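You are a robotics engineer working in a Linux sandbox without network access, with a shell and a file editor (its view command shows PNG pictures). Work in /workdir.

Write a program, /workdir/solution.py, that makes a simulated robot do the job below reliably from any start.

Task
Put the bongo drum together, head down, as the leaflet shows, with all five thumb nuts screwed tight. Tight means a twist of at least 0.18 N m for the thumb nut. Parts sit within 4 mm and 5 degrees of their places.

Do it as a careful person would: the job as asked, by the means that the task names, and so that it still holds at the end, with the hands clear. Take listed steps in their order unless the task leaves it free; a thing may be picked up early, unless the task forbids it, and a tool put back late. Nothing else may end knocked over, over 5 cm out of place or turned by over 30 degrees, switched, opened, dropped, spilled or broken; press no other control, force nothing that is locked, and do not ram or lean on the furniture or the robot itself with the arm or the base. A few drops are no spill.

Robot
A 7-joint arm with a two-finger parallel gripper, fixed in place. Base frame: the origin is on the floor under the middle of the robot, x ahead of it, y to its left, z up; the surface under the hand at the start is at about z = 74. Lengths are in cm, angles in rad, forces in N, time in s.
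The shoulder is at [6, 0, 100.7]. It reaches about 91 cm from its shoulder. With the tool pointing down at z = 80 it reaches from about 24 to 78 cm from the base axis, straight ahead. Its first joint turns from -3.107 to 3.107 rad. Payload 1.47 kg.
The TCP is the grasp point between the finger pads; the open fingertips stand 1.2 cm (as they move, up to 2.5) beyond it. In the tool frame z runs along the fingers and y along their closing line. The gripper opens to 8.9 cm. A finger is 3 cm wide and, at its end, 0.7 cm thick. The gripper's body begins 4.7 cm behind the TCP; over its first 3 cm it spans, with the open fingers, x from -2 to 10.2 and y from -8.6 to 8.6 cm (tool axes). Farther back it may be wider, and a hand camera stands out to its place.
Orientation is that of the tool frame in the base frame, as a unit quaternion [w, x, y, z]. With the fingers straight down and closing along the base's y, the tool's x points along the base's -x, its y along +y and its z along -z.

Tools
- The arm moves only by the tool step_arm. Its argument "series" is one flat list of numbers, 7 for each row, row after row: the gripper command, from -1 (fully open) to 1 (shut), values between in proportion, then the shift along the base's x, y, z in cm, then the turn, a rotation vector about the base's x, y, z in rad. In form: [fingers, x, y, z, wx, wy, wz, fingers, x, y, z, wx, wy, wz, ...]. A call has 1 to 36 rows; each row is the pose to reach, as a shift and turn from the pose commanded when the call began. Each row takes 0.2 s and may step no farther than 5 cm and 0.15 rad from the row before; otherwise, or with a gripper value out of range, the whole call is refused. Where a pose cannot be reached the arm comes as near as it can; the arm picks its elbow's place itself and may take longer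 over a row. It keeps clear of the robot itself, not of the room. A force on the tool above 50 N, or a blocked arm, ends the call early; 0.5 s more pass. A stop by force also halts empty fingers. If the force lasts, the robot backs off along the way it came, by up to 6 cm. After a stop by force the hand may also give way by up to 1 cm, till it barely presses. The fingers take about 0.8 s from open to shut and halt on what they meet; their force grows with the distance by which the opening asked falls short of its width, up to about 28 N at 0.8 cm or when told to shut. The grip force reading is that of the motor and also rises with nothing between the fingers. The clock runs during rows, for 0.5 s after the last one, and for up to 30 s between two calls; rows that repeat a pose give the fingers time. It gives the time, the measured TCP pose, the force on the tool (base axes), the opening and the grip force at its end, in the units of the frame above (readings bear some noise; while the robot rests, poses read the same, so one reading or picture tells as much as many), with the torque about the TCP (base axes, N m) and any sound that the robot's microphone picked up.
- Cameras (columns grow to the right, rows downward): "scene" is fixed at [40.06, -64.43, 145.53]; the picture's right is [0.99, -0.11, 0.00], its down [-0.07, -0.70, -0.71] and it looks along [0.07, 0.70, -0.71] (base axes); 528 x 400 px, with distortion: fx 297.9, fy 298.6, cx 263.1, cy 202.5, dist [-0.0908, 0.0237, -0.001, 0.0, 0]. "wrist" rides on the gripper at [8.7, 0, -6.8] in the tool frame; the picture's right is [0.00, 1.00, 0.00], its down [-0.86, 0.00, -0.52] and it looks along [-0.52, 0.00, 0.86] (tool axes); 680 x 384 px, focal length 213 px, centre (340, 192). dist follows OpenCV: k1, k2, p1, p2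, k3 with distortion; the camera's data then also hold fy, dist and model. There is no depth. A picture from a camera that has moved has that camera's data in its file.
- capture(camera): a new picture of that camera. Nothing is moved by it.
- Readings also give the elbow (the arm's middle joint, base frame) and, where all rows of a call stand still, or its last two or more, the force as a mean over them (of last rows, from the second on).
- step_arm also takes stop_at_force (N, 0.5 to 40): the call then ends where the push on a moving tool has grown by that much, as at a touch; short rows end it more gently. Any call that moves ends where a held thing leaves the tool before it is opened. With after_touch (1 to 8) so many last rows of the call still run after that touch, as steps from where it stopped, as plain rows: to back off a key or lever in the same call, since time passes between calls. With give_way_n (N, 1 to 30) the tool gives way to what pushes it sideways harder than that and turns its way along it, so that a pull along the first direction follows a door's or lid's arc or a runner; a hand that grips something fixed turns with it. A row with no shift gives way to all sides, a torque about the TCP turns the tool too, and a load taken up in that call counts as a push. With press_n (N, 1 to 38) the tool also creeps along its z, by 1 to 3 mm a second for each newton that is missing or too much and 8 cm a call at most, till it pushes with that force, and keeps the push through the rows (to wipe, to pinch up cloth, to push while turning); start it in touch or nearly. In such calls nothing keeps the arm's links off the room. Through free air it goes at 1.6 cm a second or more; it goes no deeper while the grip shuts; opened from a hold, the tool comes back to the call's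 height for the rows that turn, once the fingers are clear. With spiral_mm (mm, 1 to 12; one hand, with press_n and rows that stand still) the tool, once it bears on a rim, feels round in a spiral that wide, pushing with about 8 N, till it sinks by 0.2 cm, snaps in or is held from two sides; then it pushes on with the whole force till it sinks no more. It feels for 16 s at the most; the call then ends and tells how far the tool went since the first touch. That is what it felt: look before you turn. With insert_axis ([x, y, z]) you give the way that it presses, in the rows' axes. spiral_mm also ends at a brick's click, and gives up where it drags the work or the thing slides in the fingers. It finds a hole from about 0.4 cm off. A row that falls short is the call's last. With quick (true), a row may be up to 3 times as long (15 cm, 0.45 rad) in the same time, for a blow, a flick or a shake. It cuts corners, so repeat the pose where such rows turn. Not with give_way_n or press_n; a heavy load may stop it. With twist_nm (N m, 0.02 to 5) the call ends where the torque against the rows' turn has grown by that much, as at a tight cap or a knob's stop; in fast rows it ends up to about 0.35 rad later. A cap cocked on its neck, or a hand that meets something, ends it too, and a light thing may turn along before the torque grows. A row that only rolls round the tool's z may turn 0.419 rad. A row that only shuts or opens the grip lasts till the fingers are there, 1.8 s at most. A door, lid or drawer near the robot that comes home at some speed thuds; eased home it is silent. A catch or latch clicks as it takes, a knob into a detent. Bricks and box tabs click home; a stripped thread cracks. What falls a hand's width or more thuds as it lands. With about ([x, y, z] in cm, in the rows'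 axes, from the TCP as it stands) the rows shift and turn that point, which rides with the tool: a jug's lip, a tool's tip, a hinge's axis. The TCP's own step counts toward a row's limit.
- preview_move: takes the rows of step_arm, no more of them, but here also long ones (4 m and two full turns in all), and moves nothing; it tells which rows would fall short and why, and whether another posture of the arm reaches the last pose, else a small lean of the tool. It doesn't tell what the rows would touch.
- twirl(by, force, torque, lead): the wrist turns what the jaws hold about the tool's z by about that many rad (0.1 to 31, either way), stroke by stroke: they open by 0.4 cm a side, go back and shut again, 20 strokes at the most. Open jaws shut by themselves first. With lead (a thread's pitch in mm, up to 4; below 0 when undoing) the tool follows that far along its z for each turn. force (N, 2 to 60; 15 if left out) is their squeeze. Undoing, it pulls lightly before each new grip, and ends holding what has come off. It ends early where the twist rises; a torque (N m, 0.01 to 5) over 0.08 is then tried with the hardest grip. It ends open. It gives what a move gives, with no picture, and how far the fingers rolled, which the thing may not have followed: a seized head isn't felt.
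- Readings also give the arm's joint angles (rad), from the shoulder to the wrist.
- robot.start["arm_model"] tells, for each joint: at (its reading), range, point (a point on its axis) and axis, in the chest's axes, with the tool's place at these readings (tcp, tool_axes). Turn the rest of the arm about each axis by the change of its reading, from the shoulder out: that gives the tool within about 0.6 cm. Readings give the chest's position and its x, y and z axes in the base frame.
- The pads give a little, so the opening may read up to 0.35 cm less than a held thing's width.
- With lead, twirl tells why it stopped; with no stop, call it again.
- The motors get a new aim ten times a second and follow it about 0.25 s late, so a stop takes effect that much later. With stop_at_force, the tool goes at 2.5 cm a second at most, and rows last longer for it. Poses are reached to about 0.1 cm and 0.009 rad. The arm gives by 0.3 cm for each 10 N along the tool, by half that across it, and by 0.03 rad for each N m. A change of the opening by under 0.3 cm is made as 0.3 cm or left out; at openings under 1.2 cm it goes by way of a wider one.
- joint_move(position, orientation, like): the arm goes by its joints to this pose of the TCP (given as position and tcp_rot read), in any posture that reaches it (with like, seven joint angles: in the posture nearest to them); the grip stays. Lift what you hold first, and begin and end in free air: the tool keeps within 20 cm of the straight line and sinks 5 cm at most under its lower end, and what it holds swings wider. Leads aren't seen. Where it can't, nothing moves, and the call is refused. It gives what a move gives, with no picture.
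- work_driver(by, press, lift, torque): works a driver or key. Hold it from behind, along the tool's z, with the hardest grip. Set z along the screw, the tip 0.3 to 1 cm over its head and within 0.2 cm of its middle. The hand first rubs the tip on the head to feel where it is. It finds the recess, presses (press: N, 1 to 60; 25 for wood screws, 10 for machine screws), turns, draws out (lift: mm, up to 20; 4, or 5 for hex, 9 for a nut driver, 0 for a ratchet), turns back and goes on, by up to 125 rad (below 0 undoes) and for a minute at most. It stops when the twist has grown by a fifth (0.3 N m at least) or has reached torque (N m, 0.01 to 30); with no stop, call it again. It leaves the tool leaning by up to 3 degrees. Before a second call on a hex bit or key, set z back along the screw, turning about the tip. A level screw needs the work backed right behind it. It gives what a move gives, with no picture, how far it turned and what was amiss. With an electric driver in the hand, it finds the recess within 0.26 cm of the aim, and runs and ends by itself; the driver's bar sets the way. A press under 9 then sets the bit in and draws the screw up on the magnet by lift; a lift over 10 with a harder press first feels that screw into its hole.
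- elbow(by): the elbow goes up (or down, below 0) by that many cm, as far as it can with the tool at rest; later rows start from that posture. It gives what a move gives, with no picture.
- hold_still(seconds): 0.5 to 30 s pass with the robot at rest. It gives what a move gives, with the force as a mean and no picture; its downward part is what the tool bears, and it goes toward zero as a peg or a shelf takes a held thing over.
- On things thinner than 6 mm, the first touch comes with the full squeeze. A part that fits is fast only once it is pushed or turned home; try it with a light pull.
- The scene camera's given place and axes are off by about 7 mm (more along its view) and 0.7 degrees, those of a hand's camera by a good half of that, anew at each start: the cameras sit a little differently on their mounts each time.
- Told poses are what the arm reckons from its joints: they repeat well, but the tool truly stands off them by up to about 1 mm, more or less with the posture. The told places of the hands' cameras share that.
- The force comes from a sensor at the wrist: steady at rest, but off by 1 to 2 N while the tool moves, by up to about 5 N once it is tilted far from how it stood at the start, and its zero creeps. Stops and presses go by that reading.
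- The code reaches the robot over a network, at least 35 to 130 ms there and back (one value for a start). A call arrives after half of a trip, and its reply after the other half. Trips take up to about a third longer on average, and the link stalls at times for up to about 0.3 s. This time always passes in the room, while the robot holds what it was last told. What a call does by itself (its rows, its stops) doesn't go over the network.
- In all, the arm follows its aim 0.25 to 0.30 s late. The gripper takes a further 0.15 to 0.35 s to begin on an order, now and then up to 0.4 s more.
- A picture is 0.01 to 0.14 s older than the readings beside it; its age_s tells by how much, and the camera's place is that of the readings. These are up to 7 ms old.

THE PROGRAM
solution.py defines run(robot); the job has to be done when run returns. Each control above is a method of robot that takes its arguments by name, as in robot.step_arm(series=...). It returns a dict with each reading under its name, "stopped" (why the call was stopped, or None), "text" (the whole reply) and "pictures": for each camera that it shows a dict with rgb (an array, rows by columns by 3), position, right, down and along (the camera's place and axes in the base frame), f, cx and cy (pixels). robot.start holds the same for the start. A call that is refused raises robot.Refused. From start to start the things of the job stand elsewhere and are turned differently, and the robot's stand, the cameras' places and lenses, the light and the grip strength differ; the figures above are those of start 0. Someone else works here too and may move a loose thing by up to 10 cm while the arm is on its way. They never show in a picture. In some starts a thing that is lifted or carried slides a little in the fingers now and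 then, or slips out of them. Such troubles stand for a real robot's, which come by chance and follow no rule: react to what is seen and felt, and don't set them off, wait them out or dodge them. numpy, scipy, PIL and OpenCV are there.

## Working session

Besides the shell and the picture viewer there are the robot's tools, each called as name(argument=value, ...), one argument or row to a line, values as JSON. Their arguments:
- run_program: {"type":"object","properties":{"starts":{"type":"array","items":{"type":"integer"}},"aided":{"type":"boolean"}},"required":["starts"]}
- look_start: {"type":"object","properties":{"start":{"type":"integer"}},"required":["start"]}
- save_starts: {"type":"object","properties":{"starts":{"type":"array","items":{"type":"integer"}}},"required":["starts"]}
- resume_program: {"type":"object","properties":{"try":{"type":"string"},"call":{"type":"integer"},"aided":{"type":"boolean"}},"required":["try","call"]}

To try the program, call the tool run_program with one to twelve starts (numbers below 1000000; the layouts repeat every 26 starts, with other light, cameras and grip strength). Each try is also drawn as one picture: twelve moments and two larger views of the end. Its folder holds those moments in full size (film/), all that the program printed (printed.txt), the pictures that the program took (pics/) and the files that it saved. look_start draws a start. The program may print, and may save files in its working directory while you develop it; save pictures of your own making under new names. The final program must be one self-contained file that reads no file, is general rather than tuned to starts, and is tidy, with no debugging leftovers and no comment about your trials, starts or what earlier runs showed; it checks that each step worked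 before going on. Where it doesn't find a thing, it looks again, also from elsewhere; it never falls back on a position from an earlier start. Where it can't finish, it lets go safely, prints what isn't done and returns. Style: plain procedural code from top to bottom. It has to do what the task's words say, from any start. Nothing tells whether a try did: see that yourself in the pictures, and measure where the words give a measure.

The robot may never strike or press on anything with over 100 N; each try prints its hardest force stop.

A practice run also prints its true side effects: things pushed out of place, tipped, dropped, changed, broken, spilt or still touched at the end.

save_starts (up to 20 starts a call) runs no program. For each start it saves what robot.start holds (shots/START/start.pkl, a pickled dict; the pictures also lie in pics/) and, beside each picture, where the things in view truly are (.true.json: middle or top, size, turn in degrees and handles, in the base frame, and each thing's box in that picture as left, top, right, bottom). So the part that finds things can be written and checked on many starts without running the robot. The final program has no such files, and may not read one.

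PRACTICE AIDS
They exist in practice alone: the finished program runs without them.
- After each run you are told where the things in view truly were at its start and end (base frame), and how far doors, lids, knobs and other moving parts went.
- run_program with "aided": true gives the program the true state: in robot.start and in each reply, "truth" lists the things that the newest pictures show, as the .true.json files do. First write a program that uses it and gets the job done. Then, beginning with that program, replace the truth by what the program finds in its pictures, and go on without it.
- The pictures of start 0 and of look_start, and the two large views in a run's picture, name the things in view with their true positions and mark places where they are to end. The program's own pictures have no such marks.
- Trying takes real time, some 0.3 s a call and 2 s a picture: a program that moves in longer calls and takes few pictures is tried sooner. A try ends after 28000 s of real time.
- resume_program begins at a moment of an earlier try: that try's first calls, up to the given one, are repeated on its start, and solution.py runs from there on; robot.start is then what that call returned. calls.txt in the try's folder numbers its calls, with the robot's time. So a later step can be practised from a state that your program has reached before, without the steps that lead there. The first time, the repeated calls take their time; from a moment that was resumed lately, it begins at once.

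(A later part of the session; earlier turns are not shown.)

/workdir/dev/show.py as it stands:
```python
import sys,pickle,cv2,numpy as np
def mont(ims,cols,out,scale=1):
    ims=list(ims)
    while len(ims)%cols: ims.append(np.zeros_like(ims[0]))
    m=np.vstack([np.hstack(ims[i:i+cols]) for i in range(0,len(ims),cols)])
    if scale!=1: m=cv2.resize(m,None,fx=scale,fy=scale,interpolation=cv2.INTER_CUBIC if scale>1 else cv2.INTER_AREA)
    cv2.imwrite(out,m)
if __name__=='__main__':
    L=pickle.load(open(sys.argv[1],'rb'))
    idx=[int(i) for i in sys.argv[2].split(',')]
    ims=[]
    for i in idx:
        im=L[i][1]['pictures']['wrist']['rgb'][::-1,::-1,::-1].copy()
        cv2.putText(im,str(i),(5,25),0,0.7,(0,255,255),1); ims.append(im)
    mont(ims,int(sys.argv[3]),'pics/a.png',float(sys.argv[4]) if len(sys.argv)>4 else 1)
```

```bash
cd /workdir && cat src/50_plan.py src/60_find.py
```

```text
# ---------------------------------------------------------------- planning

def everything(but=None):
    return [part for part in [job.hoop] + job.fitted + job.loose if part is not but]


def clearance(points, parts):
    """The least distance from the points to the parts, which count as reaching down to the bench."""
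    least = 10.0
    for part in parts:
        x, y, inner, outer, top = np.transpose(SOLIDS[part.kind])
        local = placed(np.linalg.inv(part.pose), points)
        local = local[(local[:, 2] < top.max() + 4) & (np.hypot(*local.T[:2]) < RADIUS[part.kind] + 4)]
        radius = np.hypot(local[:, :1] - x, local[:, 1:2] - y)
        aside = np.maximum(np.maximum(inner - radius, radius - outer), 0)
        least = np.min(np.hypot(aside, np.maximum(local[:, 2:] - top, 0)), initial=least)
    return least


def beyond_job(points):
    """How far each point lies outside the area that the job's parts take up."""
    return np.max(points[:, :2] @ job.area[:, :2].T + job.area[:, 2], axis=1)


def within_reach(tool):
    """The pose itself, or one moved towards the arm's middle range till it can be reached."""
    inward = heading(bearing_of(tool[:3, 3])) * np.sign(45 - range_of(tool[:3, 3]))
    for distance in range(0, 24, 2):
        if posture(shifted(tool, *distance * inward)) is not None:
            return shifted(tool, *distance * inward)
    return None


def choose(tools, opening, obstacles, lift):
    """The best of some poses: reached also `lift` cm higher, the hand well clear of everything."""
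    hand = np.vstack([block_points(block, 0.7) for block in hand_blocks(opening) + list(CAMERA_BODY)]
                     + [block_points(block, 1.5) for block in WRIST_BODY])
    costs = {}
    for index, tool in enumerate(tools):
        points = placed(tool, hand)
        gap = clearance(points, obstacles) if abs(roll_of(tool)) < WRIST_ROLL - 0.2 else 0
        if gap > 0.2:
            straying = np.max(beyond_job(points) - 0.45 * (points[:, 2] - BENCH))
            costs[index] = (1 / min(gap, 3) + 0.2 * max(straying, 0) + 0.03 * roll_of(tool) ** 2
                            + 0.004 * abs(range_of(tool[:3, 3]) - 45))
    for tool in (tools[index] for index in sorted(costs, key=costs.get)):
        near = shifted(tool, z=lift)
        if posture(tool) is None or posture(near) is None:
            continue
        above = within_reach(shifted(near, z=max(OVER - near[2, 3], 0)))
        if above is not None and all(
                clearance(placed(near, hand) + share * (above - near)[:3, 3], obstacles) > 0.2
                for share in (0.2, 0.4, 0.6, 0.8)):
            return tool, above
    return None


def grip_on(kind, azimuth, side, lean):
    """A tool pose in the part's frame, with the fingers closing along a radius."""
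    radius, height, thickness, slope, _ = GRIPS[kind]
    corner = min(lean / 0.4, 1.5) if kind in SMALL else 0.0
    spot = pose((radius, 0, height + (1.5 - corner) * np.sin(lean)), (0, -slope, 0))
    return (spun(azimuth) @ spot @ hand_down((0, 0, 0), side * np.pi / 2, lean)
            @ pose((corner, 0, -fingertip(thickness))))


def plan_grip(part):
    """A grip on a part, as upright as its place allows, and the pose from which to come down."""
    if part.kind in SMALL:
        ways = [(azimuth, 1) for azimuth in np.arange(0, 2 * np.pi, 0.13)]
    elif part.kind == "hoop":
        nearest = min(range(5), key=lambda k: range_of(placed(part.pose, (*LUGS[k], 0))))
        ways = [(nearest * PITCH_ANGLE, side) for side in np.arange(0, 4, 0.25)]
    else:
        step = PITCH_ANGLE if part.kind == "ring" else PITCH_ANGLE / 4
        ways = [(azimuth, side) for azimuth in np.arange(step / 2, 2 * np.pi, step) for side in (-1, 1)]
    for lean in LEANS.get(part.kind, np.arange(0, 0.9, 0.1)):
        grips = [part.pose @ grip_on(part.kind, azimuth, side, lean) for azimuth, side in ways]
        plan = choose(grips, GRIPS[part.kind][4], everything(but=part), 4.0)
        if plan:
            return plan
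    raise Trouble(f"no way to take the {part.kind}")


def seat_of(kind, lug=None):
    """Where a part belongs, in the hoop's frame."""
    return pose((*(LUGS[lug] if kind in SMALL else (0, 0)), SEAT[kind]))


def plan_seating(part, seat):
    """The turn about its own axis with which the held part is best brought to its seat."""
    step = {"head": 0.025, "ring": PITCH_ANGLE}.get(part.kind, 0.13)
    seats = [seat @ spun(angle) for angle in np.arange(0, 2 * np.pi - 0.01, step)]
    tools = [job.hoop.pose @ one @ np.linalg.inv(job.hold) for one in seats]
    lugs = new_part("lugs", job.hoop.pose)
    plan = choose(tools, GRIPS[part.kind][2] + 1.2, [lugs], STUD_TIP + 1.3 - seat[2, 3])
    if plan is None:
        raise Trouble(f"no way to bring the {part.kind} to its seat")
    return np.linalg.inv(job.hoop.pose) @ plan[0] @ job.hold


# ---------------------------------------------------------------- finding things

def rise():
    """Takes the hand straight up, till it's over everything."""
    if job.tool[2, 3] < OVER - 0.5:
        move(shifted(job.tool, z=min(4.0, OVER - job.tool[2, 3])))
        above = shifted(job.tool, z=OVER - job.tool[2, 3])
        travel(above if within_reach(above) is None else within_reach(above))


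def sweep(distance, bearings, side):
    """Views from an arc round the robot, looking along it to the left (side 1) or right (-1)."""
    if job.tool[2, 3] < CRUISE:
        rise()
        move(within_reach(shifted(job.tool, z=CRUISE - job.tool[2, 3])))
    views = []
    for bearing in np.radians(bearings):
        try:
            swing_to(hand_down(polar(distance, bearing, CRUISE + 2), bearing + side * np.pi / 2))
            views.append(look())
        except (Trouble, job.robot.Refused):
            continue
    return views


def views_round(spot, count):
    """Views from over a spot, with the camera on different sides of it."""
    rise()
    rolls = np.linspace(-np.pi, np.pi, 2 * count + 1)[1::2] * (1 if roll_of(job.tool) < 0 else -1)
    views = []
    for roll in rolls:
        tool = within_reach(hand_down((*spot[:2], OVER), bearing_of(spot) - roll - np.pi))
        if tool is not None:
            travel(tool)
            views.append(look())
    return views


def near_views(part, views):
    return [view for view in views if np.linalg.norm(view.told[:3, 3] - part.pose[:3, 3]) < 50]


def survey():
    """Finds the parts, and with them the camera's true place on the hand."""
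    views = sweep(46, range(-100, 101, 25), 1) + sweep(54, range(115, -61, -25), -1)
    hoops = spot_parts("hoop", views)
    if not hoops:
        views += sweep(36, range(-90, 111, 20), 1) + sweep(62, range(100, -101, -20), -1)
        hoops = spot_parts("hoop", views)
    if not hoops:
        raise Trouble("the hoop isn't to be seen")
    views += views_round(hoops[0].pose[:3, 3], 4)
    parts = [part for kind, count in COUNT.items() for part in spot_parts(kind, views)[:count]]
    calibrate_roughly(parts)
    for part in parts:
        if part.kind in ("hoop", "ring"):
            turn_to_lugs(part, near_views(part, views))
    fit(parts, views, LYING, calibrate=True, reaches=(2, 1.5, 1.5, 1.5))
    job.calibrated = True
    job.hoop, *job.loose = parts
    fit([job.hoop], views[-4:], LYING)
    outlines = [placed(part.pose, rim(RADIUS[part.kind], 0)[:, :3])[:, :2] for part in parts]
    job.area = ConvexHull(np.vstack(outlines + [SHOULDER[:2]])).equations
    job.spots = [part.pose[:3, 3].copy() for part in job.loose]


def note_loose(kind, views):
    """Renews the list of a kind's loose parts from fresh views. Tells whether one is known now."""
    found = spot_parts(kind, views)[:COUNT[kind] - sum(part.kind == kind for part in job.fitted)]
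    for part in found:
        if kind == "ring":
            turn_to_lugs(part, near_views(part, views))
        fit([part], near_views(part, views), LYING)
    unseen = [part for part in job.loose if part.kind == kind and kind in SMALL and all(
        np.linalg.norm(part.pose[:2, 3] - other.pose[:2, 3]) > 2 for other in found)]
    job.loose = [part for part in job.loose if part.kind != kind] + found + unseen
    return bool(found + unseen)


def next_loose(kind):
    """The loose part of a kind that has most room round it; looked for if none is known."""
    for distance in (46, 58, 34):
        parts = [part for part in job.loose if part.kind == kind]
        if parts:
            return max(parts, key=lambda part: clearance(
                placed(part.pose, [(0, 0, 0.5)]), everything(but=part)))
        note_loose(kind, sweep(distance, range(-80, 121, 20), 1) + sweep(distance, range(110, -71, -20), -1))
    raise Trouble(f"no loose {kind} is to be seen")


def confirm(part):
    """Measures a loose part in a new picture. If it has gone, looks round for it."""
    view, before = look(), part.pose
    fit([part], [view], LYING)
    score, count = agreement(part.edges, part.pose, [view])
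    if score < SURE[part.kind] or np.linalg.norm((part.pose - before)[:3, 3]) > 1.0:
        job.loose.remove(part)
        note_loose(part.kind, views_round(before[:3, 3], 4))
        raise Trouble(f"the {part.kind} has been moved")


def move_drum(hoop_pose):
    job.hoop.pose = hoop_pose
    for part in job.fitted:
        part.pose = hoop_pose @ part.seat


def drum_edges():
    """The edges by which the drum, as far as it's built, is measured; in the hoop's frame."""
    kinds = [part.kind for part in job.fitted]
    if "shell" in kinds:
        return np.vstack([STUDS, STUDS, POSTS_OUTLINE])
    return np.vstack([STUDS, POSTS_OUTLINE, rim(9.41, 1.32)] + [rim(7.2, 0.6)] * ("head" not in kinds))


def measure_drum():
    """Measures the hoop's place from all round, and gives the views."""
    views = views_round(job.hoop.pose[:3, 3], 3)
    job.hoop.edges = drum_edges()
    fit([job.hoop], views, LYING, reaches=(6, 4, 3, 2, 1.5, 1.5))
    move_drum(job.hoop.pose)
    return views
```

```bash
cd /workdir && cat src/70_work.py dev/hook.py dev/lib.py dev/pics.py
```

```text
# ---------------------------------------------------------------- handling

def feel_down(goal, force=4.0):
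    """Goes gently to a pose below, or till something is touched. Gives the height left over."""
    move(goal, pace=0.5, stop_at_force=force)
    return job.tool[2, 3] - goal[2, 3]


def close_on(part):
    """Comes down on a part and shuts the fingers on it."""
    grip, above = plan_grip(part)
    grip = np.linalg.inv(part.pose) @ grip
    thickness, opening = GRIPS[part.kind][2], GRIPS[part.kind][4]
    rise()
    set_fingers(opening)
    travel(above)
    if part.kind not in SMALL:
        confirm(part)
    travel(shifted(part.pose @ grip, z=4.0))
    confirm(part)
    move(shifted(part.pose @ grip, z=3.0))
    if feel_down(part.pose @ grip) > 0.3:
        raise Trouble(f"the fingers met something over the {part.kind}")
    set_fingers(0)
    if not thickness - 0.5 < job.width < thickness + 0.5:
        set_fingers(opening)
        raise Trouble(f"the fingers missed the {part.kind}")
    job.held, job.hold, job.held_width = part, np.linalg.inv(job.tool) @ part.pose, job.width
    if part.kind in SMALL:
        job.hold[1, 3] = 0


def check_hold():
    """Measures how the held part sits in the fingers, and gives the view."""
    part, view = job.held, look()
    part.pose = job.tool @ job.hold
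    play = (0.3, 0.01, 0.03, 0.003, 0.03, 0.003) if part.kind in SMALL else (0.3, 0.1, 0.3, 0.05, 0.05, 0.05)
    fit([part], [view], play, pivot=job.tool @ pose((0, 0, 2)), reaches=(8, 6, 4, 3, 2, 1.5, 1.5))
    job.hold = np.linalg.inv(job.tool) @ part.pose
    return view


def tool_for(where):
    """The tool pose that brings the held part to a pose."""
    return where @ np.linalg.inv(job.hold)


def take(part):
    close_on(part)
    job.taken_from = part.pose
    move(shifted(job.tool, z=4.0), pace=1.5)
    check_hold()
    job.loose.remove(part)


def let_go():
    set_fingers(GRIPS[job.held.kind][2] + 1.2)
    job.held = None


def carry_over(where):
    """Carries the held part, over the studs' height, to above a pose."""
    height = BENCH + STUD_TIP + 1.3
    up = shifted(job.tool, z=max(height - (job.tool @ job.hold)[2, 3], 0))
    travel(up if within_reach(up) is None else within_reach(up), pace=3.0)
    travel(tool_for(shifted(where, z=height - where[2, 3])), pace=3.0, about=job.hold[:3, 3])


def set_down(where):
    part = job.held
    carry_over(where)
    travel(tool_for(shifted(where, z=2.0)), pace=3.0)
    feel_down(tool_for(shifted(where, z=-0.2)), 3.0)
    part.pose = job.tool @ job.hold
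    part.pose = pose((*part.pose[:2, 3], BENCH), (0, 0, np.arctan2(where[1, 0], where[0, 0])))
    job.loose.append(part)
    let_go()
    rise()


def free_spot(part):
    """A clear place on the bench, in easy reach, to which the held small part can be brought."""
    spots = sorted(job.spots, key=lambda spot: abs(range_of(spot) - 48) + 0.2 * np.linalg.norm(spot - part.pose[:3, 3]))
    for spot in spots:
        if clearance(np.array([spot]), everything()) > 3.5:
            tools = [tool_for(pose(spot, (0, 0, angle))) for angle in np.arange(0, 2 * np.pi, 0.26)]
            plan = choose(tools, GRIPS[part.kind][4], everything(), 4.0)
            if plan:
                return plan[0] @ job.hold
    raise Trouble(f"there's no clear place for the {part.kind}")


def fetch(kind):
    """Takes a loose part. A small one that only the leaning hand reaches is first put nearer."""
    part = next_loose(kind)
    take(part)
    if kind in SMALL and job.hold[2, 2] > -np.cos(0.07):
        set_down(free_spot(part))
        take(part)
    return part


def pull_hoop_near():
    """Slides the hoop by its nearest lug, as far as the upright hand needs to reach every stud."""
    lugs = placed(job.hoop.pose, [(*lug, 0) for lug in LUGS])
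    if max(range_of(lug) for lug in lugs) < STUD_REACH:
        return
    outline = placed(job.hoop.pose, np.vstack([rim(9.4, 0), fivefold(rim(0.9, 0, at=LUG))])[:, :3])
    inward = bearing_of(job.hoop.pose[:3, 3]) + np.pi
    pulls = [distance * heading(inward + angle)
             for distance in np.arange(0.5, 12, 0.25) for angle in np.arange(-0.6, 0.61, 0.15)]
    pulls = [pull for pull in pulls if max(range_of(lug + pull) for lug in lugs) < STUD_REACH - 0.2]
    pull = min(pulls, key=lambda pull: np.linalg.norm(pull) - min(clearance(outline + pull, job.loose), 1))
    close_on(job.hoop)
    move(shifted(job.tool, *pull), pace=0.4, stop_at_force=20)
    move_drum(job.tool @ job.hold)
    let_go()
    measure_drum()


# ---------------------------------------------------------------- the steps

def fit_big_part(kind):
    part = fetch(kind)
    seat = plan_seating(part, seat_of(kind))
    carry_over(job.hoop.pose @ seat)
    check_hold()
    goal = job.hoop.pose @ seat
    move(tool_for(shifted(goal, z=BENCH + STUD_TIP + 1.0 - goal[2, 3])))
    if kind != "ring":
        move(tool_for(shifted(goal, z=3.0)), pace=1.5)
        check_hold()
        move(tool_for(shifted(goal, z=2.6)))
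    else:
        check_hold()
        move(tool_for(shifted(goal, z=BENCH + STUD_TIP - 0.4 - goal[2, 3])))
    left = feel_down(tool_for(shifted(goal, z=-0.3))) - 0.3
    look()
    let_go()
    part.seat, part.pose = seat, goal
    job.fitted.append(part)
    move(shifted(job.tool, z=OVER - job.tool[2, 3]), pace=2.0)
    views = measure_drum()
    fit([part], views, (0.3, 0.3, 0.3, 0.05, 0.05, 0.05))


def over_stud(kind, lug):
    part = fetch(kind)
    seat = plan_seating(part, seat_of(kind, lug))
    carry_over(job.hoop.pose @ seat)
    view = check_hold()
    fit([job.hoop], [view], (0.1, 0.1, 0, 0, 0, 0.005), reaches=(3, 2, 1.5, 1.5))
    move_drum(job.hoop.pose)
    part.seat, part.pose = seat, job.hoop.pose @ seat
    move(tool_for(shifted(part.pose, z=STUD_TIP + 0.4 - seat[2, 3])))
    return part


def fit_spacer(lug):
    part = over_stud("spacer", lug)
    left = feel_down(tool_for(shifted(part.pose, z=-0.1)), 3.0)
    let_go()
    job.fitted.append(part)
    rise()


def fit_nut(lug):
    part = over_stud("nut", lug)
    left = feel_down(tool_for(shifted(part.pose, z=0.8)), 3.0)
    look()
    for _ in range(4):
        note(job.robot.twirl(by=31, force=15, torque=0.25, lead=1.25))
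        look()
    let_go()
    job.fitted.append(part)
    rise()


def begin(robot):
    job.__dict__.clear()
    job.robot, job.grip, job.held, job.fitted = robot, -1.0, None, []
    job.mount, job.calibrated = np.eye(4), False
    note(robot.start)


def run(robot):
    begin(robot)
    survey()
    pull_hoop_near()
    for kind in ("head", "shell", "ring"):
        fit_big_part(kind)
    for lug in range(2):
        fit_spacer(lug)
    fit_nut(0)


# ================= DEV HOOK (not part of the final program)
import pickle,traceback,time,sys
np.set_printoptions(suppress=True,linewidth=220,precision=2)
_f=open('out.txt','w'); _LOG=[]; _n=[0]; _truth=[]
def _p(*a): print(*a,file=_f,flush=True)
def _v(M): return np.r_[M[:3,3],np.degrees(turn_between(np.eye(4),M))]
def _where():
    return '>'.join(f.name for f in traceback.extract_stack() if f.filename==traceback.extract_stack()[-1].filename and not f.name.startswith('_') and f.name not in('run','<module>','call','run_rows','attempt','<lambda>'))[-30:]
class _R:
    def __init__(s,r): s.r=r; s.start=r.start; s.Refused=r.Refused
    def __getattr__(s,name):
        def call(**k):
            _n[0]+=1
            try: r=getattr(s.r,name)(**k)
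            except s.r.Refused as e: _p(_n[0],name,'REFUSED',e); raise
            if name=='capture':
                _LOG.append(dict(n=_n[0],where=_where(),pic=r['pictures'][k['camera']],state={a:b for a,b in job.reply.items() if a not in('pictures','truth')},truth=r.get('truth'),mount=job.mount,
                     parts=[(p.kind,p.pose) for p in (everything() if hasattr(job,'loose') else [])],held=(job.held.kind,job.hold) if job.held else None,fits=[]))
                _p(_n[0],'PIC',len(_LOG)-1,_where())
            elif name!='preview_move':
                known={'stopped','t','position','tcp_rot','wrist_force','ft_torque','gripper_width','grip_force','joint angles','elbow','chest position','chest axes','pictures','text','truth','mean force',"joints allow a turn about the tool's z of"}
                _p(_n[0],name[:5],_where(),{a:b for a,b in k.items() if a not in('series','position','orientation','like')} or '','t',r['t'],r['position'],'F',r['wrist_force'],'T',r['ft_torque'],'w',r['gripper_width'],'q3',r['joint angles'][2],(r['stopped'] or '')[:200 if name=='twirl' else 60],{a:b for a,b in r.items() if a not in known} or '')
            return r
        return call
_fit=fit
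def fit(parts,views,*a,**k):
    old=[p.pose for p in parts]; out=_fit(parts,views,*a,**k)
    for p,o in list(zip(parts,old))[:4 if k.get('calibrate') else 1]:
        _p('      fit',getattr(p,'kind',''),len(views),'at',p.pose[:3,3],'tilt',np.degrees(p.pose[:2,2]),'d',(p.pose-o)[:3,3],np.degrees(turn_between(o,p.pose)),'agree',np.round(agreement(p.edges,p.pose,views),2),
           *(('hold',(np.linalg.inv(job.tool)@p.pose)[:3,3]) if p is job.held else ()))
        if _LOG: _LOG[-1]['fits'].append((getattr(p,'kind',''),p.pose,p.edges))
    if k.get('calibrate'): _p('      mount',_v(job.mount),[p.kind[0:2] for p in parts])
    return out
_Tinit=Trouble.__init__
def _ti(s,*a): _Tinit(s,*a); _p('TROUBLE',*a,_where()); print('TROUBLE',_n[0],*a)
Trouble.__init__=_ti
def _save(tag):
    S={k:v for k,v in job.__dict__.items() if k not in('robot','reply')}
    for p in everything(): p.__dict__.pop('seen',None)
    pickle.dump(S,open(f'state{_n[0]}.pkl','wb')); _p('=====',tag,'after call',_n[0])
for _name in('fit_big_part','fit_spacer','fit_nut','pull_hoop_near'):
    def _w(f,name):
        def _g(*a): _save((name,)+a); return f(*a)
        return _g
    globals()[_name]=_w(globals()[_name],_name)
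_run=run
def run(robot):
    try: (globals().get('_main') or _run)(_R(robot))
    except Exception: print(traceback.format_exc()[-700:])
    finally:
        for e in _LOG: e['pic']=dict(e['pic'],rgb=cv2.imencode('.png',e['pic']['rgb'])[1])
        pickle.dump(_LOG,open('log.pkl','wb'))
def _resume(robot,path,call):
    begin(robot); S=pickle.loads(path); S.pop('tool'); job.__dict__.update(S); _n[0]=call
import glob,pickle,sys,time
sys.path.insert(0,'/workdir/dev')
exec(''.join(open(f).read() for f in sorted(glob.glob('/workdir/src/*.py'))))
from show import mont
np.set_printoptions(suppress=True,linewidth=200,precision=3)
RUNS=['runs/009_start%d'%s for s in (24,5,7,8,13,19)]+['runs/007_start0','runs/007_start4']
NAME={'hoop':'drum hoop','head':'drum head','shell':'drum shell','ring':'bottom ring','spacer':'lug spacer','nut':'thumb nut'}
def load(d,mount=None):
    L=pickle.load(open(d+'/log.pkl','rb')); T=L.pop()[1] if L[-1][0]=='truth' else None
    job.mount=np.eye(4) if mount is None else mount; job.calibrated=mount is not None; V=[]
    for n,r in L:
        note(r['state']); v=make_view(r['pictures']['wrist']); v.name=n; v.tool=job.tool; v.raw=r['pictures']['wrist']['rgb']; V.append(v)
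    return V,T
def draw(v,parts,scale=3,box=None,mask=False):
    im=cv2.resize(v.raw[:,:,::-1],None,fx=scale,fy=scale,interpolation=cv2.INTER_CUBIC); im=(255*(im/255.)**0.75).astype(np.uint8)
    allp=[]
    for p in parts:
        px=outline(v,p.edges,p.pose)[1]; allp.append(px)
        for u in px: cv2.circle(im,tuple(((u+0.5)*scale-0.5).round().astype(int)),1 if scale>2 else 0,(0,255,0),-1)
    if mask:
        m=cv2.resize(v.open,None,fx=scale,fy=scale); im[(m>0.2)&(m<0.8)]=(0,0,255)
    if box:
        allp=np.vstack(allp); c=(allp.min(0)+allp.max(0))/2*scale if len(allp) else np.array([340,192])*scale
        im=cv2.getRectSubPix(im,box,(float(round(c[0])),float(round(c[1]))))
    return im[::-1,::-1].copy()
from lib import *
def loadrun(d):
    L=pickle.load(open(d+'/log.pkl','rb'))
    for e in L: e['pic']['rgb']=cv2.imdecode(e['pic']['rgb'],1)
    return L
def view_of(e,mount=None):
    job.mount=e['mount'] if mount is None else mount; job.calibrated=True; note(e['state']); v=make_view(e['pic']); v.raw=e['pic']['rgb']; v.tool=job.tool; return v
if __name__=='__main__':
    L=loadrun(sys.argv[1]); ims=[]; sc=float(sys.argv[4]); crop=[int(x) for x in sys.argv[5].split(',')] if len(sys.argv)>5 else (0,680,0,384)
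    for i in map(int,sys.argv[2].split(',')):
        e=L[i]; v=view_of(e,L[-1]['mount']); im=draw(v,[SimpleNamespace(pose=p,edges=E) for k,p,E in e['fits']],sc,mask=len(sys.argv)>6)[::-1,::-1]
        im=im[int(crop[2]*sc):int(crop[3]*sc),int(crop[0]*sc):int(crop[1]*sc)][::-1,::-1].copy(); cv2.putText(im,str(i),(5,25),0,0.7,(0,255,255),2); ims.append(im)
    mont(ims,int(sys.argv[3]),'pics/a.png')
```

```bash
cd /workdir && ls runs/011_start5 runs/011_start5/film; cut -c1-230 runs/011_start5/out.txt | sed -n '/fit_big_part., .ring/,$p' | head -170
```

```text
runs/011_start5:
calls.txt
film
film.png
log.pkl
out.txt
pics
printed.txt
solution.py
state100.pkl
state129.pkl
state147.pkl
state164.pkl
state45.pkl
state73.pkl

runs/011_start5/film:
00_0s.png
01_17s.png
02_38s.png
03_61s.png
04_90s.png
05_110s.png
06_144s.png
07_171s.png
08_204s.png
09_240s.png
10_337s.png
11_460s.png
===== ('fit_big_part', 'ring') after call 100
101 step_ fit_big_part>fetch>take>close_on>set_fingers  t 163.3 [23.69, 50.02, 96.05] F [0.2, -0.7, 0.3] T [0.11, 0.02, 0.0] w 3.96  {'mean force': [0.1, -0.56, 0.07], "joints allow a turn about the tool's z of": [5.236, -1.047]}
102 step_ fit_big_part>fetch>take>close_on>travel>move  t 168.1 [45.7, 46.45, 95.98] F [-0.4, -0.6, 0.3] T [0.1, -0.05, 0.0] w 3.96  {"joints allow a turn about the tool's z of": [3.316, -3.316]}
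103 step_ fit_big_part>fetch>take>close_on>travel>move  t 169.9 [51.22, 45.64, 96.04] F [0.2, -0.6, -0.4] T [0.08, 0.02, 0.0] w 3.96  {"joints allow a turn about the tool's z of": [2.618, -3.84]}
104 joint fit_big_part>fetch>take>close_on>travel>swing_to  t 171.2 [51.15, 45.65, 95.96] F [0.0, -0.8, -0.1] T [0.11, -0.02, 0.0] w 3.96  
105 PIC 39 fit_big_part>fetch>take>close_on>confirm>look
      fit ring 1 at [50.74 51.95 74.  ] tilt [0. 0.] d [0.05 0.   0.  ] [ 0.    0.   -0.05] agree [  0.76 491.  ]
106 step_ fit_big_part>fetch>take>close_on>travel>move  t 173.1 [51.37, 45.57, 80.73] F [-0.1, -0.5, -0.2] T [0.07, -0.01, 0.0] w 3.96  {"joints allow a turn about the tool's z of": [2.618, -4.189]}
107 PIC 40 fit_big_part>fetch>take>close_on>confirm>look
      fit ring 1 at [50.73 51.91 74.  ] tilt [ 0. -0.] d [-0.01 -0.04  0.  ] [ 0.    0.   -0.08] agree [  0.84 381.  ]
108 step_ fit_big_part>fetch>take>close_on>move  t 174.2 [51.18, 45.56, 79.72] F [-0.3, -0.5, 0.1] T [0.08, -0.05, 0.0] w 3.96  {"joints allow a turn about the tool's z of": [2.618, -4.189]}
109 step_ fit_big_part>fetch>take>close_on>feel_down>move {'stop_at_force': 4.0} t 176.4 [51.25, 45.6, 76.68] F [-0.4, -0.6, -0.2] T [0.09, -0.06, 0.01] w 3.96  {"joints allow a turn about the tool's z of": [2.618, -4.189]}
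110 step_ fit_big_part>fetch>take>close_on>set_fingers  t 177.8 [51.25, 45.62, 76.69] F [-0.5, 0.0, 0.3] T [0.02, -0.04, 0.0] w 1.84  {'mean force': [-0.21, -0.29, 0.01], "joints allow a turn about the tool's z of": [2.618, -4.189
111 step_ fit_big_part>fetch>take>move  t 179.2 [51.21, 45.61, 80.72] F [0.0, -0.1, -3.0] T [-0.18, -0.02, -0.02] w 1.84  {"joints allow a turn about the tool's z of": [2.618, -4.189]}
112 PIC 41 fit_big_part>fetch>take>check_hold>look
      fit ring 1 at [50.7  51.84 78.04] tilt [0.25 0.01] d [ 0.02 -0.05  0.02] [0.11 0.14 0.27] agree [  0.86 294.  ] hold [ 0.02 -6.27  2.63]
113 step_ fit_big_part>carry_over>travel>move  t 181.2 [51.23, 45.61, 94.75] F [0.0, -0.1, -2.9] T [-0.18, -0.03, 0.02] w 1.84  {"joints allow a turn about the tool's z of": [2.443, -4.014]}
114 step_ fit_big_part>carry_over>travel>move  t 183.8 [25.37, 43.96, 94.77] F [0.0, -0.5, -3.0] T [-0.11, -0.07, 0.0] w 1.84  {"joints allow a turn about the tool's z of": [2.094, -3.84]}
115 PIC 42 fit_big_part>check_hold>look
      fit ring 1 at [23.68 49.98 92.13] tilt [ 0.08 -0.24] d [ 0.03 -0.    0.01] [ 0.04 -0.13  0.06] agree [  0.82 291.  ] hold [ 0.05 -6.26  2.62]
116 step_ fit_big_part>move  t 185.0 [25.37, 44.05, 94.45] F [0.1, -0.6, -2.9] T [-0.09, -0.05, 0.0] w 1.84  {"joints allow a turn about the tool's z of": [2.094, -3.84]}
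117 PIC 43 fit_big_part>check_hold>look
      fit ring 1 at [23.6  50.01 91.8 ] tilt [0.   0.08] d [-0.05 -0.04  0.02] [-0.11  0.06  0.07] agree [  0.81 289.  ] hold [-0.   -6.23  2.6 ]
118 step_ fit_big_part>move  t 186.1 [25.39, 44.01, 93.06] F [-0.3, -0.8, -2.8] T [-0.05, -0.1, 0.01] w 1.84  {"joints allow a turn about the tool's z of": [2.094, -3.84]}
119 step_ fit_big_part>feel_down>move {'stop_at_force': 4.0} t 188.4 [25.42, 43.99, 89.86] F [-0.2, -0.8, -2.9] T [-0.06, -0.08, 0.0] w 1.84 stopped in row 9: the force on the tool changed by as much as was asked; the commanded po
120 PIC 44 fit_big_part>look
121 step_ fit_big_part>let_go>set_fingers  t 189.8 [25.42, 44.1, 89.9] F [0.2, -0.4, -0.5] T [0.05, 0.02, 0.0] w 2.92  {'mean force': [-0.07, -0.37, -1.29], "joints allow a turn about the tool's z of": [2.094, -4.014]}
122 step_ fit_big_part>move  t 191.4 [25.38, 44.09, 96.01] F [0.2, -0.5, 0.2] T [0.07, 0.03, 0.0] w 2.92  {"joints allow a turn about the tool's z of": [2.094, -3.84]}
123 step_ it_big_part>measure_drum>views_round>travel>move  t 194.0 [23.66, 49.94, 96.0] F [0.2, -0.3, 0.4] T [0.03, 0.02, 0.0] w 2.92  {"joints allow a turn about the tool's z of": [0.873, -5.236]}
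124 PIC 45 fit_big_part>measure_drum>views_round>look
125 step_ it_big_part>measure_drum>views_round>travel>move  t 198.3 [23.59, 50.02, 95.96] F [0.2, -0.9, 0.0] T [0.13, 0.03, 0.0] w 2.92  {"joints allow a turn about the tool's z of": [2.967, -3.142]}
126 joint ig_part>measure_drum>views_round>travel>swing_to  t 199.6 [23.66, 50.03, 95.97] F [0.0, -0.6, 0.4] T [0.08, 0.01, 0.0] w 2.92  
127 PIC 46 fit_big_part>measure_drum>views_round>look
128 step_ it_big_part>measure_drum>views_round>travel>move  t 203.9 [23.64, 50.0, 96.03] F [0.2, -0.8, 0.1] T [0.11, 0.02, 0.0] w 2.92  {"joints allow a turn about the tool's z of": [5.236, -1.047]}
129 PIC 47 fit_big_part>measure_drum>views_round>look
      fit hoop 3 at [23.65 50.01 74.  ] tilt [0. 0.] d [ 0.01  0.01 -0.  ] [-0.    0.   -0.08] agree [  0.53 482.  ]
      fit ring 3 at [23.65 50.04 86.25] tilt [ 0.2 -0. ] d [ 0.01  0.02 -0.2 ] [ 0.    0.2  -0.26] agree [   0.58 1209.  ]
===== ('fit_spacer', 0) after call 129
130 step_ spacer>over_stud>fetch>take>close_on>set_fingers  t 205.3 [23.64, 50.0, 96.02] F [0.0, -0.7, 0.0] T [0.1, -0.01, 0.0] w 3.82  {'mean force': [-0.03, -0.84, 0.04], "joints allow a turn about the tool's z of": [5.236, -1.0
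131 step_ spacer>over_stud>fetch>take>close_on>travel>move  t 210.0 [29.1, 30.27, 95.97] F [0.0, -0.6, 0.2] T [0.07, 0.01, -0.01] w 3.82  {"joints allow a turn about the tool's z of": [3.316, -3.316]}
132 step_ spacer>over_stud>fetch>take>close_on>travel>move  t 211.0 [29.46, 29.35, 95.99] F [0.3, -0.5, 0.1] T [0.07, 0.03, 0.01] w 3.82  {"joints allow a turn about the tool's z of": [2.967, -3.491]}
133 step_ spacer>over_stud>fetch>take>close_on>travel>move  t 212.6 [29.33, 29.28, 80.63] F [-0.3, -0.7, 0.3] T [0.1, -0.05, -0.01] w 3.82  {"joints allow a turn about the tool's z of": [2.793, -3.316]}
134 PIC 48 pacer>over_stud>fetch>take>close_on>confirm>look
      fit spacer 1 at [29.49 29.32 74.  ] tilt [-0. -0.] d [ 0.07 -0.01  0.  ] [ 0. -0.  0.] agree [ 0.9 75. ]
135 step_ fit_spacer>over_stud>fetch>take>close_on>move  t 213.7 [29.49, 29.42, 79.62] F [-0.5, -0.4, 0.0] T [0.05, -0.08, 0.0] w 3.82  {"joints allow a turn about the tool's z of": [2.793, -3.316]}
136 step_ cer>over_stud>fetch>take>close_on>feel_down>move {'stop_at_force': 4.0} t 215.9 [29.54, 29.31, 76.57] F [-0.1, -0.6, 0.2] T [0.08, -0.02, -0.01] w 3.82  {"joints allow a turn about the tool's z of": [2.793, -4.014]}
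137 step_ spacer>over_stud>fetch>take>close_on>set_fingers  t 217.3 [29.54, 29.31, 76.57] F [-0.1, -0.5, 0.0] T [0.06, -0.02, 0.0] w 1.91  {'mean force': [-0.25, -0.39, 0.01], "joints allow a turn about the tool's z of": [2.793, -
138 step_ fit_spacer>over_stud>fetch>take>move  t 218.8 [29.57, 29.31, 80.67] F [-0.2, -0.5, 0.2] T [0.08, -0.03, -0.01] w 1.91  {"joints allow a turn about the tool's z of": [2.793, -3.316]}
139 PIC 49 fit_spacer>over_stud>fetch>take>check_hold>look
      fit spacer 1 at [29.55 29.27 78.1 ] tilt [0.35 0.3 ] d [ 0.01 -0.    0.  ] [-0.12  0.17  0.  ] agree [ 0.48 53.  ] hold [-0.04  0.    2.57]
140 step_ fit_spacer>over_stud>carry_over>travel>move  t 220.7 [29.49, 29.26, 94.6] F [-0.2, -0.7, -0.5] T [0.1, -0.04, -0.01] w 1.91  {"joints allow a turn about the tool's z of": [2.967, -3.491]}
141 step_ fit_spacer>over_stud>carry_over>travel>move  t 223.5 [32.22, 55.95, 94.67] F [-0.3, -0.6, -0.2] T [0.08, -0.08, 0.0] w 1.91  {"joints allow a turn about the tool's z of": [3.316, -3.316]}
142 PIC 50 fit_spacer>over_stud>check_hold>look
      fit spacer 1 at [32.21 55.9  92.1 ] tilt [-0.04 -0.7 ] d [-0.01 -0.04 -0.  ] [ 0.32 -0.12  0.  ] agree [ 0.39 52.  ] hold [-0.09  0.01  2.57]
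      fit hoop 1 at [23.7 50.  74. ] tilt [0. 0.] d [ 0.05 -0.01 -0.  ] [ 0.    0.   -0.08] agree [  0.57 144.  ]
143 step_ fit_spacer>over_stud>move  t 224.7 [32.27, 55.94, 93.83] F [-0.2, -0.5, 0.2] T [0.06, -0.03, 0.01] w 1.91  {"joints allow a turn about the tool's z of": [3.316, -3.316]}
144 step_ fit_spacer>feel_down>move {'stop_at_force': 3.0} t 226.9 [32.3, 55.99, 90.62] F [-0.5, -0.8, 0.3] T [0.11, -0.08, 0.0] w 1.87  {"joints allow a turn about the tool's z of": [3.316, -3.316]}
145 step_ fit_spacer>let_go>set_fingers  t 228.1 [32.32, 55.96, 90.63] F [-0.1, -0.6, -0.2] T [0.08, -0.03, 0.0] w 3.17  {'mean force': [-0.27, -0.71, -0.02], "joints allow a turn about the tool's z of": [3.316, -3.316]}
146 step_ fit_spacer>rise>move  t 229.3 [32.33, 55.96, 94.68] F [0.0, -0.3, 0.0] T [0.04, -0.01, -0.01] w 3.17  {"joints allow a turn about the tool's z of": [3.316, -3.316]}
147 step_ fit_spacer>rise>travel>move  t 230.3 [32.33, 55.92, 95.98] F [0.0, -0.9, -0.3] T [0.14, 0.0, 0.0] w 3.17  {"joints allow a turn about the tool's z of": [3.316, -3.316]}
===== ('fit_spacer', 1) after call 147
148 step_ spacer>over_stud>fetch>take>close_on>set_fingers  t 231.6 [32.33, 55.92, 95.98] F [-0.1, -0.9, -0.2] T [0.14, -0.01, 0.0] w 3.74  {'mean force': [-0.14, -0.89, -0.23], "joints allow a turn about the tool's z of": [3.316,
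149 step_ spacer>over_stud>fetch>take>close_on>travel>move  t 233.8 [35.64, 32.12, 95.97] F [-0.1, -0.7, 0.1] T [0.08, -0.01, 0.0] w 3.74  {"joints allow a turn about the tool's z of": [2.967, -3.142]}
150 step_ spacer>over_stud>fetch>take>close_on>travel>move  t 235.4 [35.59, 32.18, 80.61] F [0.2, -0.7, -0.1] T [0.1, 0.02, 0.0] w 3.74  {"joints allow a turn about the tool's z of": [3.142, -3.84]}
151 PIC 51 pacer>over_stud>fetch>take>close_on>confirm>look
      fit spacer 1 at [35.68 32.06 74.  ] tilt [-0. -0.] d [ 0.04 -0.03  0.  ] [ 0. -0. -0.] agree [ 0.88 75.  ]
152 step_ fit_spacer>over_stud>fetch>take>close_on>move  t 236.5 [35.71, 32.05, 79.6] F [-0.1, -0.8, 0.0] T [0.12, -0.02, -0.01] w 3.74  {"joints allow a turn about the tool's z of": [3.142, -3.84]}
153 step_ cer>over_stud>fetch>take>close_on>feel_down>move {'stop_at_force': 4.0} t 238.7 [35.72, 31.98, 76.61] F [-0.1, -0.6, 0.1] T [0.08, -0.01, 0.0] w 3.74  {"joints allow a turn about the tool's z of": [3.665, -3.84]}
154 step_ spacer>over_stud>fetch>take>close_on>set_fingers  t 240.1 [35.72, 31.98, 76.62] F [-0.2, -0.7, 0.1] T [0.1, -0.02, 0.0] w 1.91  {'mean force': [-0.2, -0.52, 0.07], "joints allow a turn about the tool's z of": [3.665, -3.
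155 step_ fit_spacer>over_stud>fetch>take>move  t 241.6 [35.69, 31.98, 80.67] F [0.1, -0.7, 0.1] T [0.1, 0.0, 0.0] w 1.91  {"joints allow a turn about the tool's z of": [3.142, -3.142]}
156 PIC 52 fit_spacer>over_stud>fetch>take>check_hold>look
      fit spacer 1 at [35.74 32.02 78.05] tilt [-0.27 -0.26] d [ 0.03  0.02 -0.  ] [ 0.26 -0.27 -0.  ] agree [ 0.48 52.  ] hold [0.06 0.   2.62]
157 step_ fit_spacer>over_stud>carry_over>travel>move  t 243.5 [35.65, 32.05, 94.7] F [0.2, -0.8, 0.1] T [0.12, 0.03, 0.0] w 1.91  {"joints allow a turn about the tool's z of": [2.967, -3.142]}
158 step_ fit_spacer>over_stud>carry_over>travel>move  t 246.5 [20.71, 59.9, 94.7] F [-0.2, -0.8, -0.1] T [0.1, -0.03, -0.01] w 1.91  {"joints allow a turn about the tool's z of": [3.142, -3.491]}
159 PIC 53 fit_spacer>over_stud>check_hold>look
      fit spacer 1 at [20.75 60.   92.08] tilt [-0.36  0.05] d [0.01 0.05 0.  ] [-0.06  0.01 -0.  ] agree [ 0.47 51.  ] hold [0.12 0.   2.62]
      fit hoop 1 at [23.71 49.98 74.  ] tilt [0. 0.] d [ 0.01 -0.02 -0.  ] [0.   0.   0.03] agree [  0.53 125.  ]
160 step_ fit_spacer>over_stud>move  t 247.6 [20.83, 59.86, 93.87] F [0.1, -0.8, 0.0] T [0.11, 0.01, 0.0] w 1.91  {"joints allow a turn about the tool's z of": [3.142, -3.491]}
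161 step_ fit_spacer>feel_down>move {'stop_at_force': 3.0} t 249.8 [20.76, 59.83, 90.67] F [-0.3, -0.7, 0.3] T [0.1, -0.05, 0.01] w 1.91  {"joints allow a turn about the tool's z of": [3.142, -3.491]}
162 step_ fit_spacer>let_go>set_fingers  t 251.0 [20.75, 59.83, 90.67] F [-0.3, -0.5, 0.2] T [0.07, -0.05, 0.01] w 3.24  {'mean force': [-0.29, -0.84, 0.21], "joints allow a turn about the tool's z of": [3.142, -3.491]}
163 step_ fit_spacer>rise>move  t 252.2 [20.73, 59.87, 94.71] F [-0.6, -0.8, 0.1] T [0.12, -0.08, 0.0] w 3.24  {"joints allow a turn about the tool's z of": [3.142, -3.491]}
164 step_ fit_spacer>rise>travel>move  t 253.2 [20.73, 59.87, 96.04] F [-0.2, -0.2, 0.6] T [0.03, -0.04, 0.0] w 3.24  {"joints allow a turn about the tool's z of": [3.142, -3.316]}
===== ('fit_nut', 0) after call 164
165 step_ it_nut>over_stud>fetch>take>close_on>set_fingers  t 254.5 [20.73, 59.88, 96.01] F [-0.3, -0.4, 0.3] T [0.05, -0.05, 0.0] w 4.43  {'mean force': [-0.33, -0.33, 0.36], "joints allow a turn about the tool's z of": [3.142, -
166 step_ it_nut>over_stud>fetch>take>close_on>travel>move  t 257.1 [7.95, 33.16, 95.99] F [-0.5, -0.6, 0.4] T [0.08, -0.08, 0.0] w 4.43  {"joints allow a turn about the tool's z of": [2.793, -3.84]}
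167 joint ut>over_stud>fetch>take>close_on>travel>swing_to  t 258.3 [7.93, 33.2, 96.03] F [-0.4, -0.8, 0.5] T [0.1, -0.08, 0.01] w 4.43  
168 step_ it_nut>over_stud>fetch>take>close_on>travel>move  t 259.9 [7.9, 33.31, 80.75] F [-0.1, -0.6, -0.1] T [0.1, -0.03, 0.01] w 4.43  {"joints allow a turn about the tool's z of": [3.142, -3.142]}
169 PIC 54 t_nut>over_stud>fetch>take>close_on>confirm>look
      fit nut 1 at [ 8.03 33.26 74.  ] tilt [-0. -0.] d [0.09 0.   0.  ] [-0. -0.  0.] agree [ 0.84 79.  ]
170 step_ fit_nut>over_stud>fetch>take>close_on>move  t 261.0 [8.04, 33.26, 79.65] F [0.0, -0.7, 0.2] T [0.1, -0.02, 0.0] w 4.43  {"joints allow a turn about the tool's z of": [3.142, -2.967]}
171 step_ nut>over_stud>fetch>take>close_on>feel_down>move {'stop_at_force': 4.0} t 263.1 [8.05, 33.28, 76.75] F [-0.7, -1.1, 0.1] T [0.16, -0.1, 0.0] w 4.43  {"joints allow a turn about the tool's z of": [2.967, -2.967]}
172 step_ it_nut>over_stud>fetch>take>close_on>set_fingers  t 264.5 [8.04, 33.26, 76.78] F [0.1, -0.9, 0.3] T [0.1, -0.03, 0.01] w 2.59  {'mean force': [-0.28, -0.88, 0.41], "joints allow a turn about the tool's z of": [2.967, -2.
173 step_ fit_nut>over_stud>fetch>take>move  t 265.9 [8.08, 33.24, 80.78] F [-0.2, -1.0, -0.3] T [0.15, -0.03, -0.01] w 2.59  {"joints allow a turn about the tool's z of": [3.142, -3.142]}
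174 PIC 55 fit_nut>over_stud>fetch>take>check_hold>look
      fit nut 1 at [ 8.07 33.28 78.01] tilt [0.03 1.14] d [0.   0.05 0.01] [-1.14  0.03  0.  ] agree [ 0.85 55.  ] hold [0.04 0.   2.77]
175 step_ fit_nut>over_stud>carry_over>travel>move  t 267.8 [8.07, 33.24, 94.87] F [-0.4, -0.6, -0.5] T [0.09, -0.07, 0.01] w 2.59  {"joints allow a turn about the tool's z of": [3.491, -3.84]}
176 step_ fit_nut>over_stud>carry_over>travel>move  t 271.1 [32.26, 55.8, 94.8] F [-0.3, -1.1, -0.3] T [0.16, -0.05, 0.01] w 2.59  {"joints allow a turn about the tool's z of": [3.316, -3.316]}
177 PIC 56 fit_nut>over_stud>check_hold>look
      fit nut 1 at [32.31 55.91 92.04] tilt [0.06 0.17] d [0.   0.01 0.01] [-0.36  0.2   0.  ] agree [ 0.82 56.  ] hold [0.05 0.   2.76]
      fit hoop 1 at [23.68 50.03 74.  ] tilt [0. 0.] d [-0.03  0.04  0.  ] [ 0.    0.   -0.01] agree [  0.34 111.  ]
178 step_ fit_nut>over_stud>move  t 272.2 [32.18, 55.8, 94.0] F [0.0, -0.9, -0.2] T [0.12, -0.01, 0.0] w 2.59  {"joints allow a turn about the tool's z of": [3.316, -3.316]}
179 step_ fit_nut>feel_down>move {'stop_at_force': 3.0} t 273.6 [32.19, 55.8, 92.68] F [-0.5, -1.1, -0.4] T [0.15, -0.08, 0.0] w 2.59  {"joints allow a turn about the tool's z of": [3.316, -3.316]}
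180 PIC 57 fit_nut>look
181 twirl fit_nut {'by': 31, 'force': 15, 'torque': 0.25, 'lead': 1.25} t 336.8 [32.26, 55.8, 92.31] F [-0.7, -1.1, 0.4] T [0.16, -0.11, 0.01] w 3.92  {'mean force': [-0.83, -1.1, 0.26], 'fingers rolled': 18.675, 'strokes': 7}
182 PIC 58 fit_nut>look
183 twirl fit_nut {'by': 31, 'force': 15, 'torque': 0.25, 'lead': 1.25} t 398.5 [32.33, 55.88, 91.98] F [-0.9, -0.7, 0.5] T [0.08, -0.14, 0.01] w 3.92  {'mean force': [-0.94, -1.42, 0.58], 'fingers rolled': 15.533, 'strokes': 6}
184 PIC 59 fit_nut>look
185 twirl fit_nut {'by': 31, 'force': 15, 'torque': 0.25, 'lead': 1.25} t 443.3 [32.32, 55.86, 91.94] F [-0.6, -1.1, 0.6] T [0.14, -0.08, 0.01] w 3.92 the twist at the wrist rose to the torque asked for {'mean force': [-0.63, -1.1
186 PIC 60 fit_nut>look
187 twirl fit_nut {'by': 31, 'force': 15, 'torque': 0.25, 'lead': 1.25} t 456.0 [32.34, 55.87, 91.94] F [-0.7, -1.3, 0.8] T [0.19, -0.09, 0.0] w 3.92 the twist at the wrist rose to the torque asked for {'mean force': [-0.82, -1.1,
188 PIC 61 fit_nut>look
189 step_ fit_nut>let_go>set_fingers  t 456.9 [32.34, 55.87, 91.95] F [-1.0, -1.4, 0.9] T [0.2, -0.14, 0.0] w 3.92  {'mean force': [-0.79, -1.21, 0.74], "joints allow a turn about the tool's z of": [2.967, -3.665]}
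190 step_ fit_nut>rise>move  t 458.1 [32.32, 55.87, 95.89] F [-0.4, -1.2, 0.5] T [0.17, -0.07, -0.01] w 3.92  {"joints allow a turn about the tool's z of": [2.967, -3.491]}
191 step_ fit_nut>rise>travel>move  t 459.1 [32.31, 55.84, 96.09] F [-0.7, -1.0, 0.6] T [0.14, -0.11, 0.01] w 3.92  {"joints allow a turn about the tool's z of": [2.967, -3.491]}
192 joint fit_nut>rise>travel>swing_to  t 460.4 [32.32, 55.87, 96.0] F [-0.4, -0.9, 0.8] T [0.14, -0.06, 0.01] w 3.92  
```

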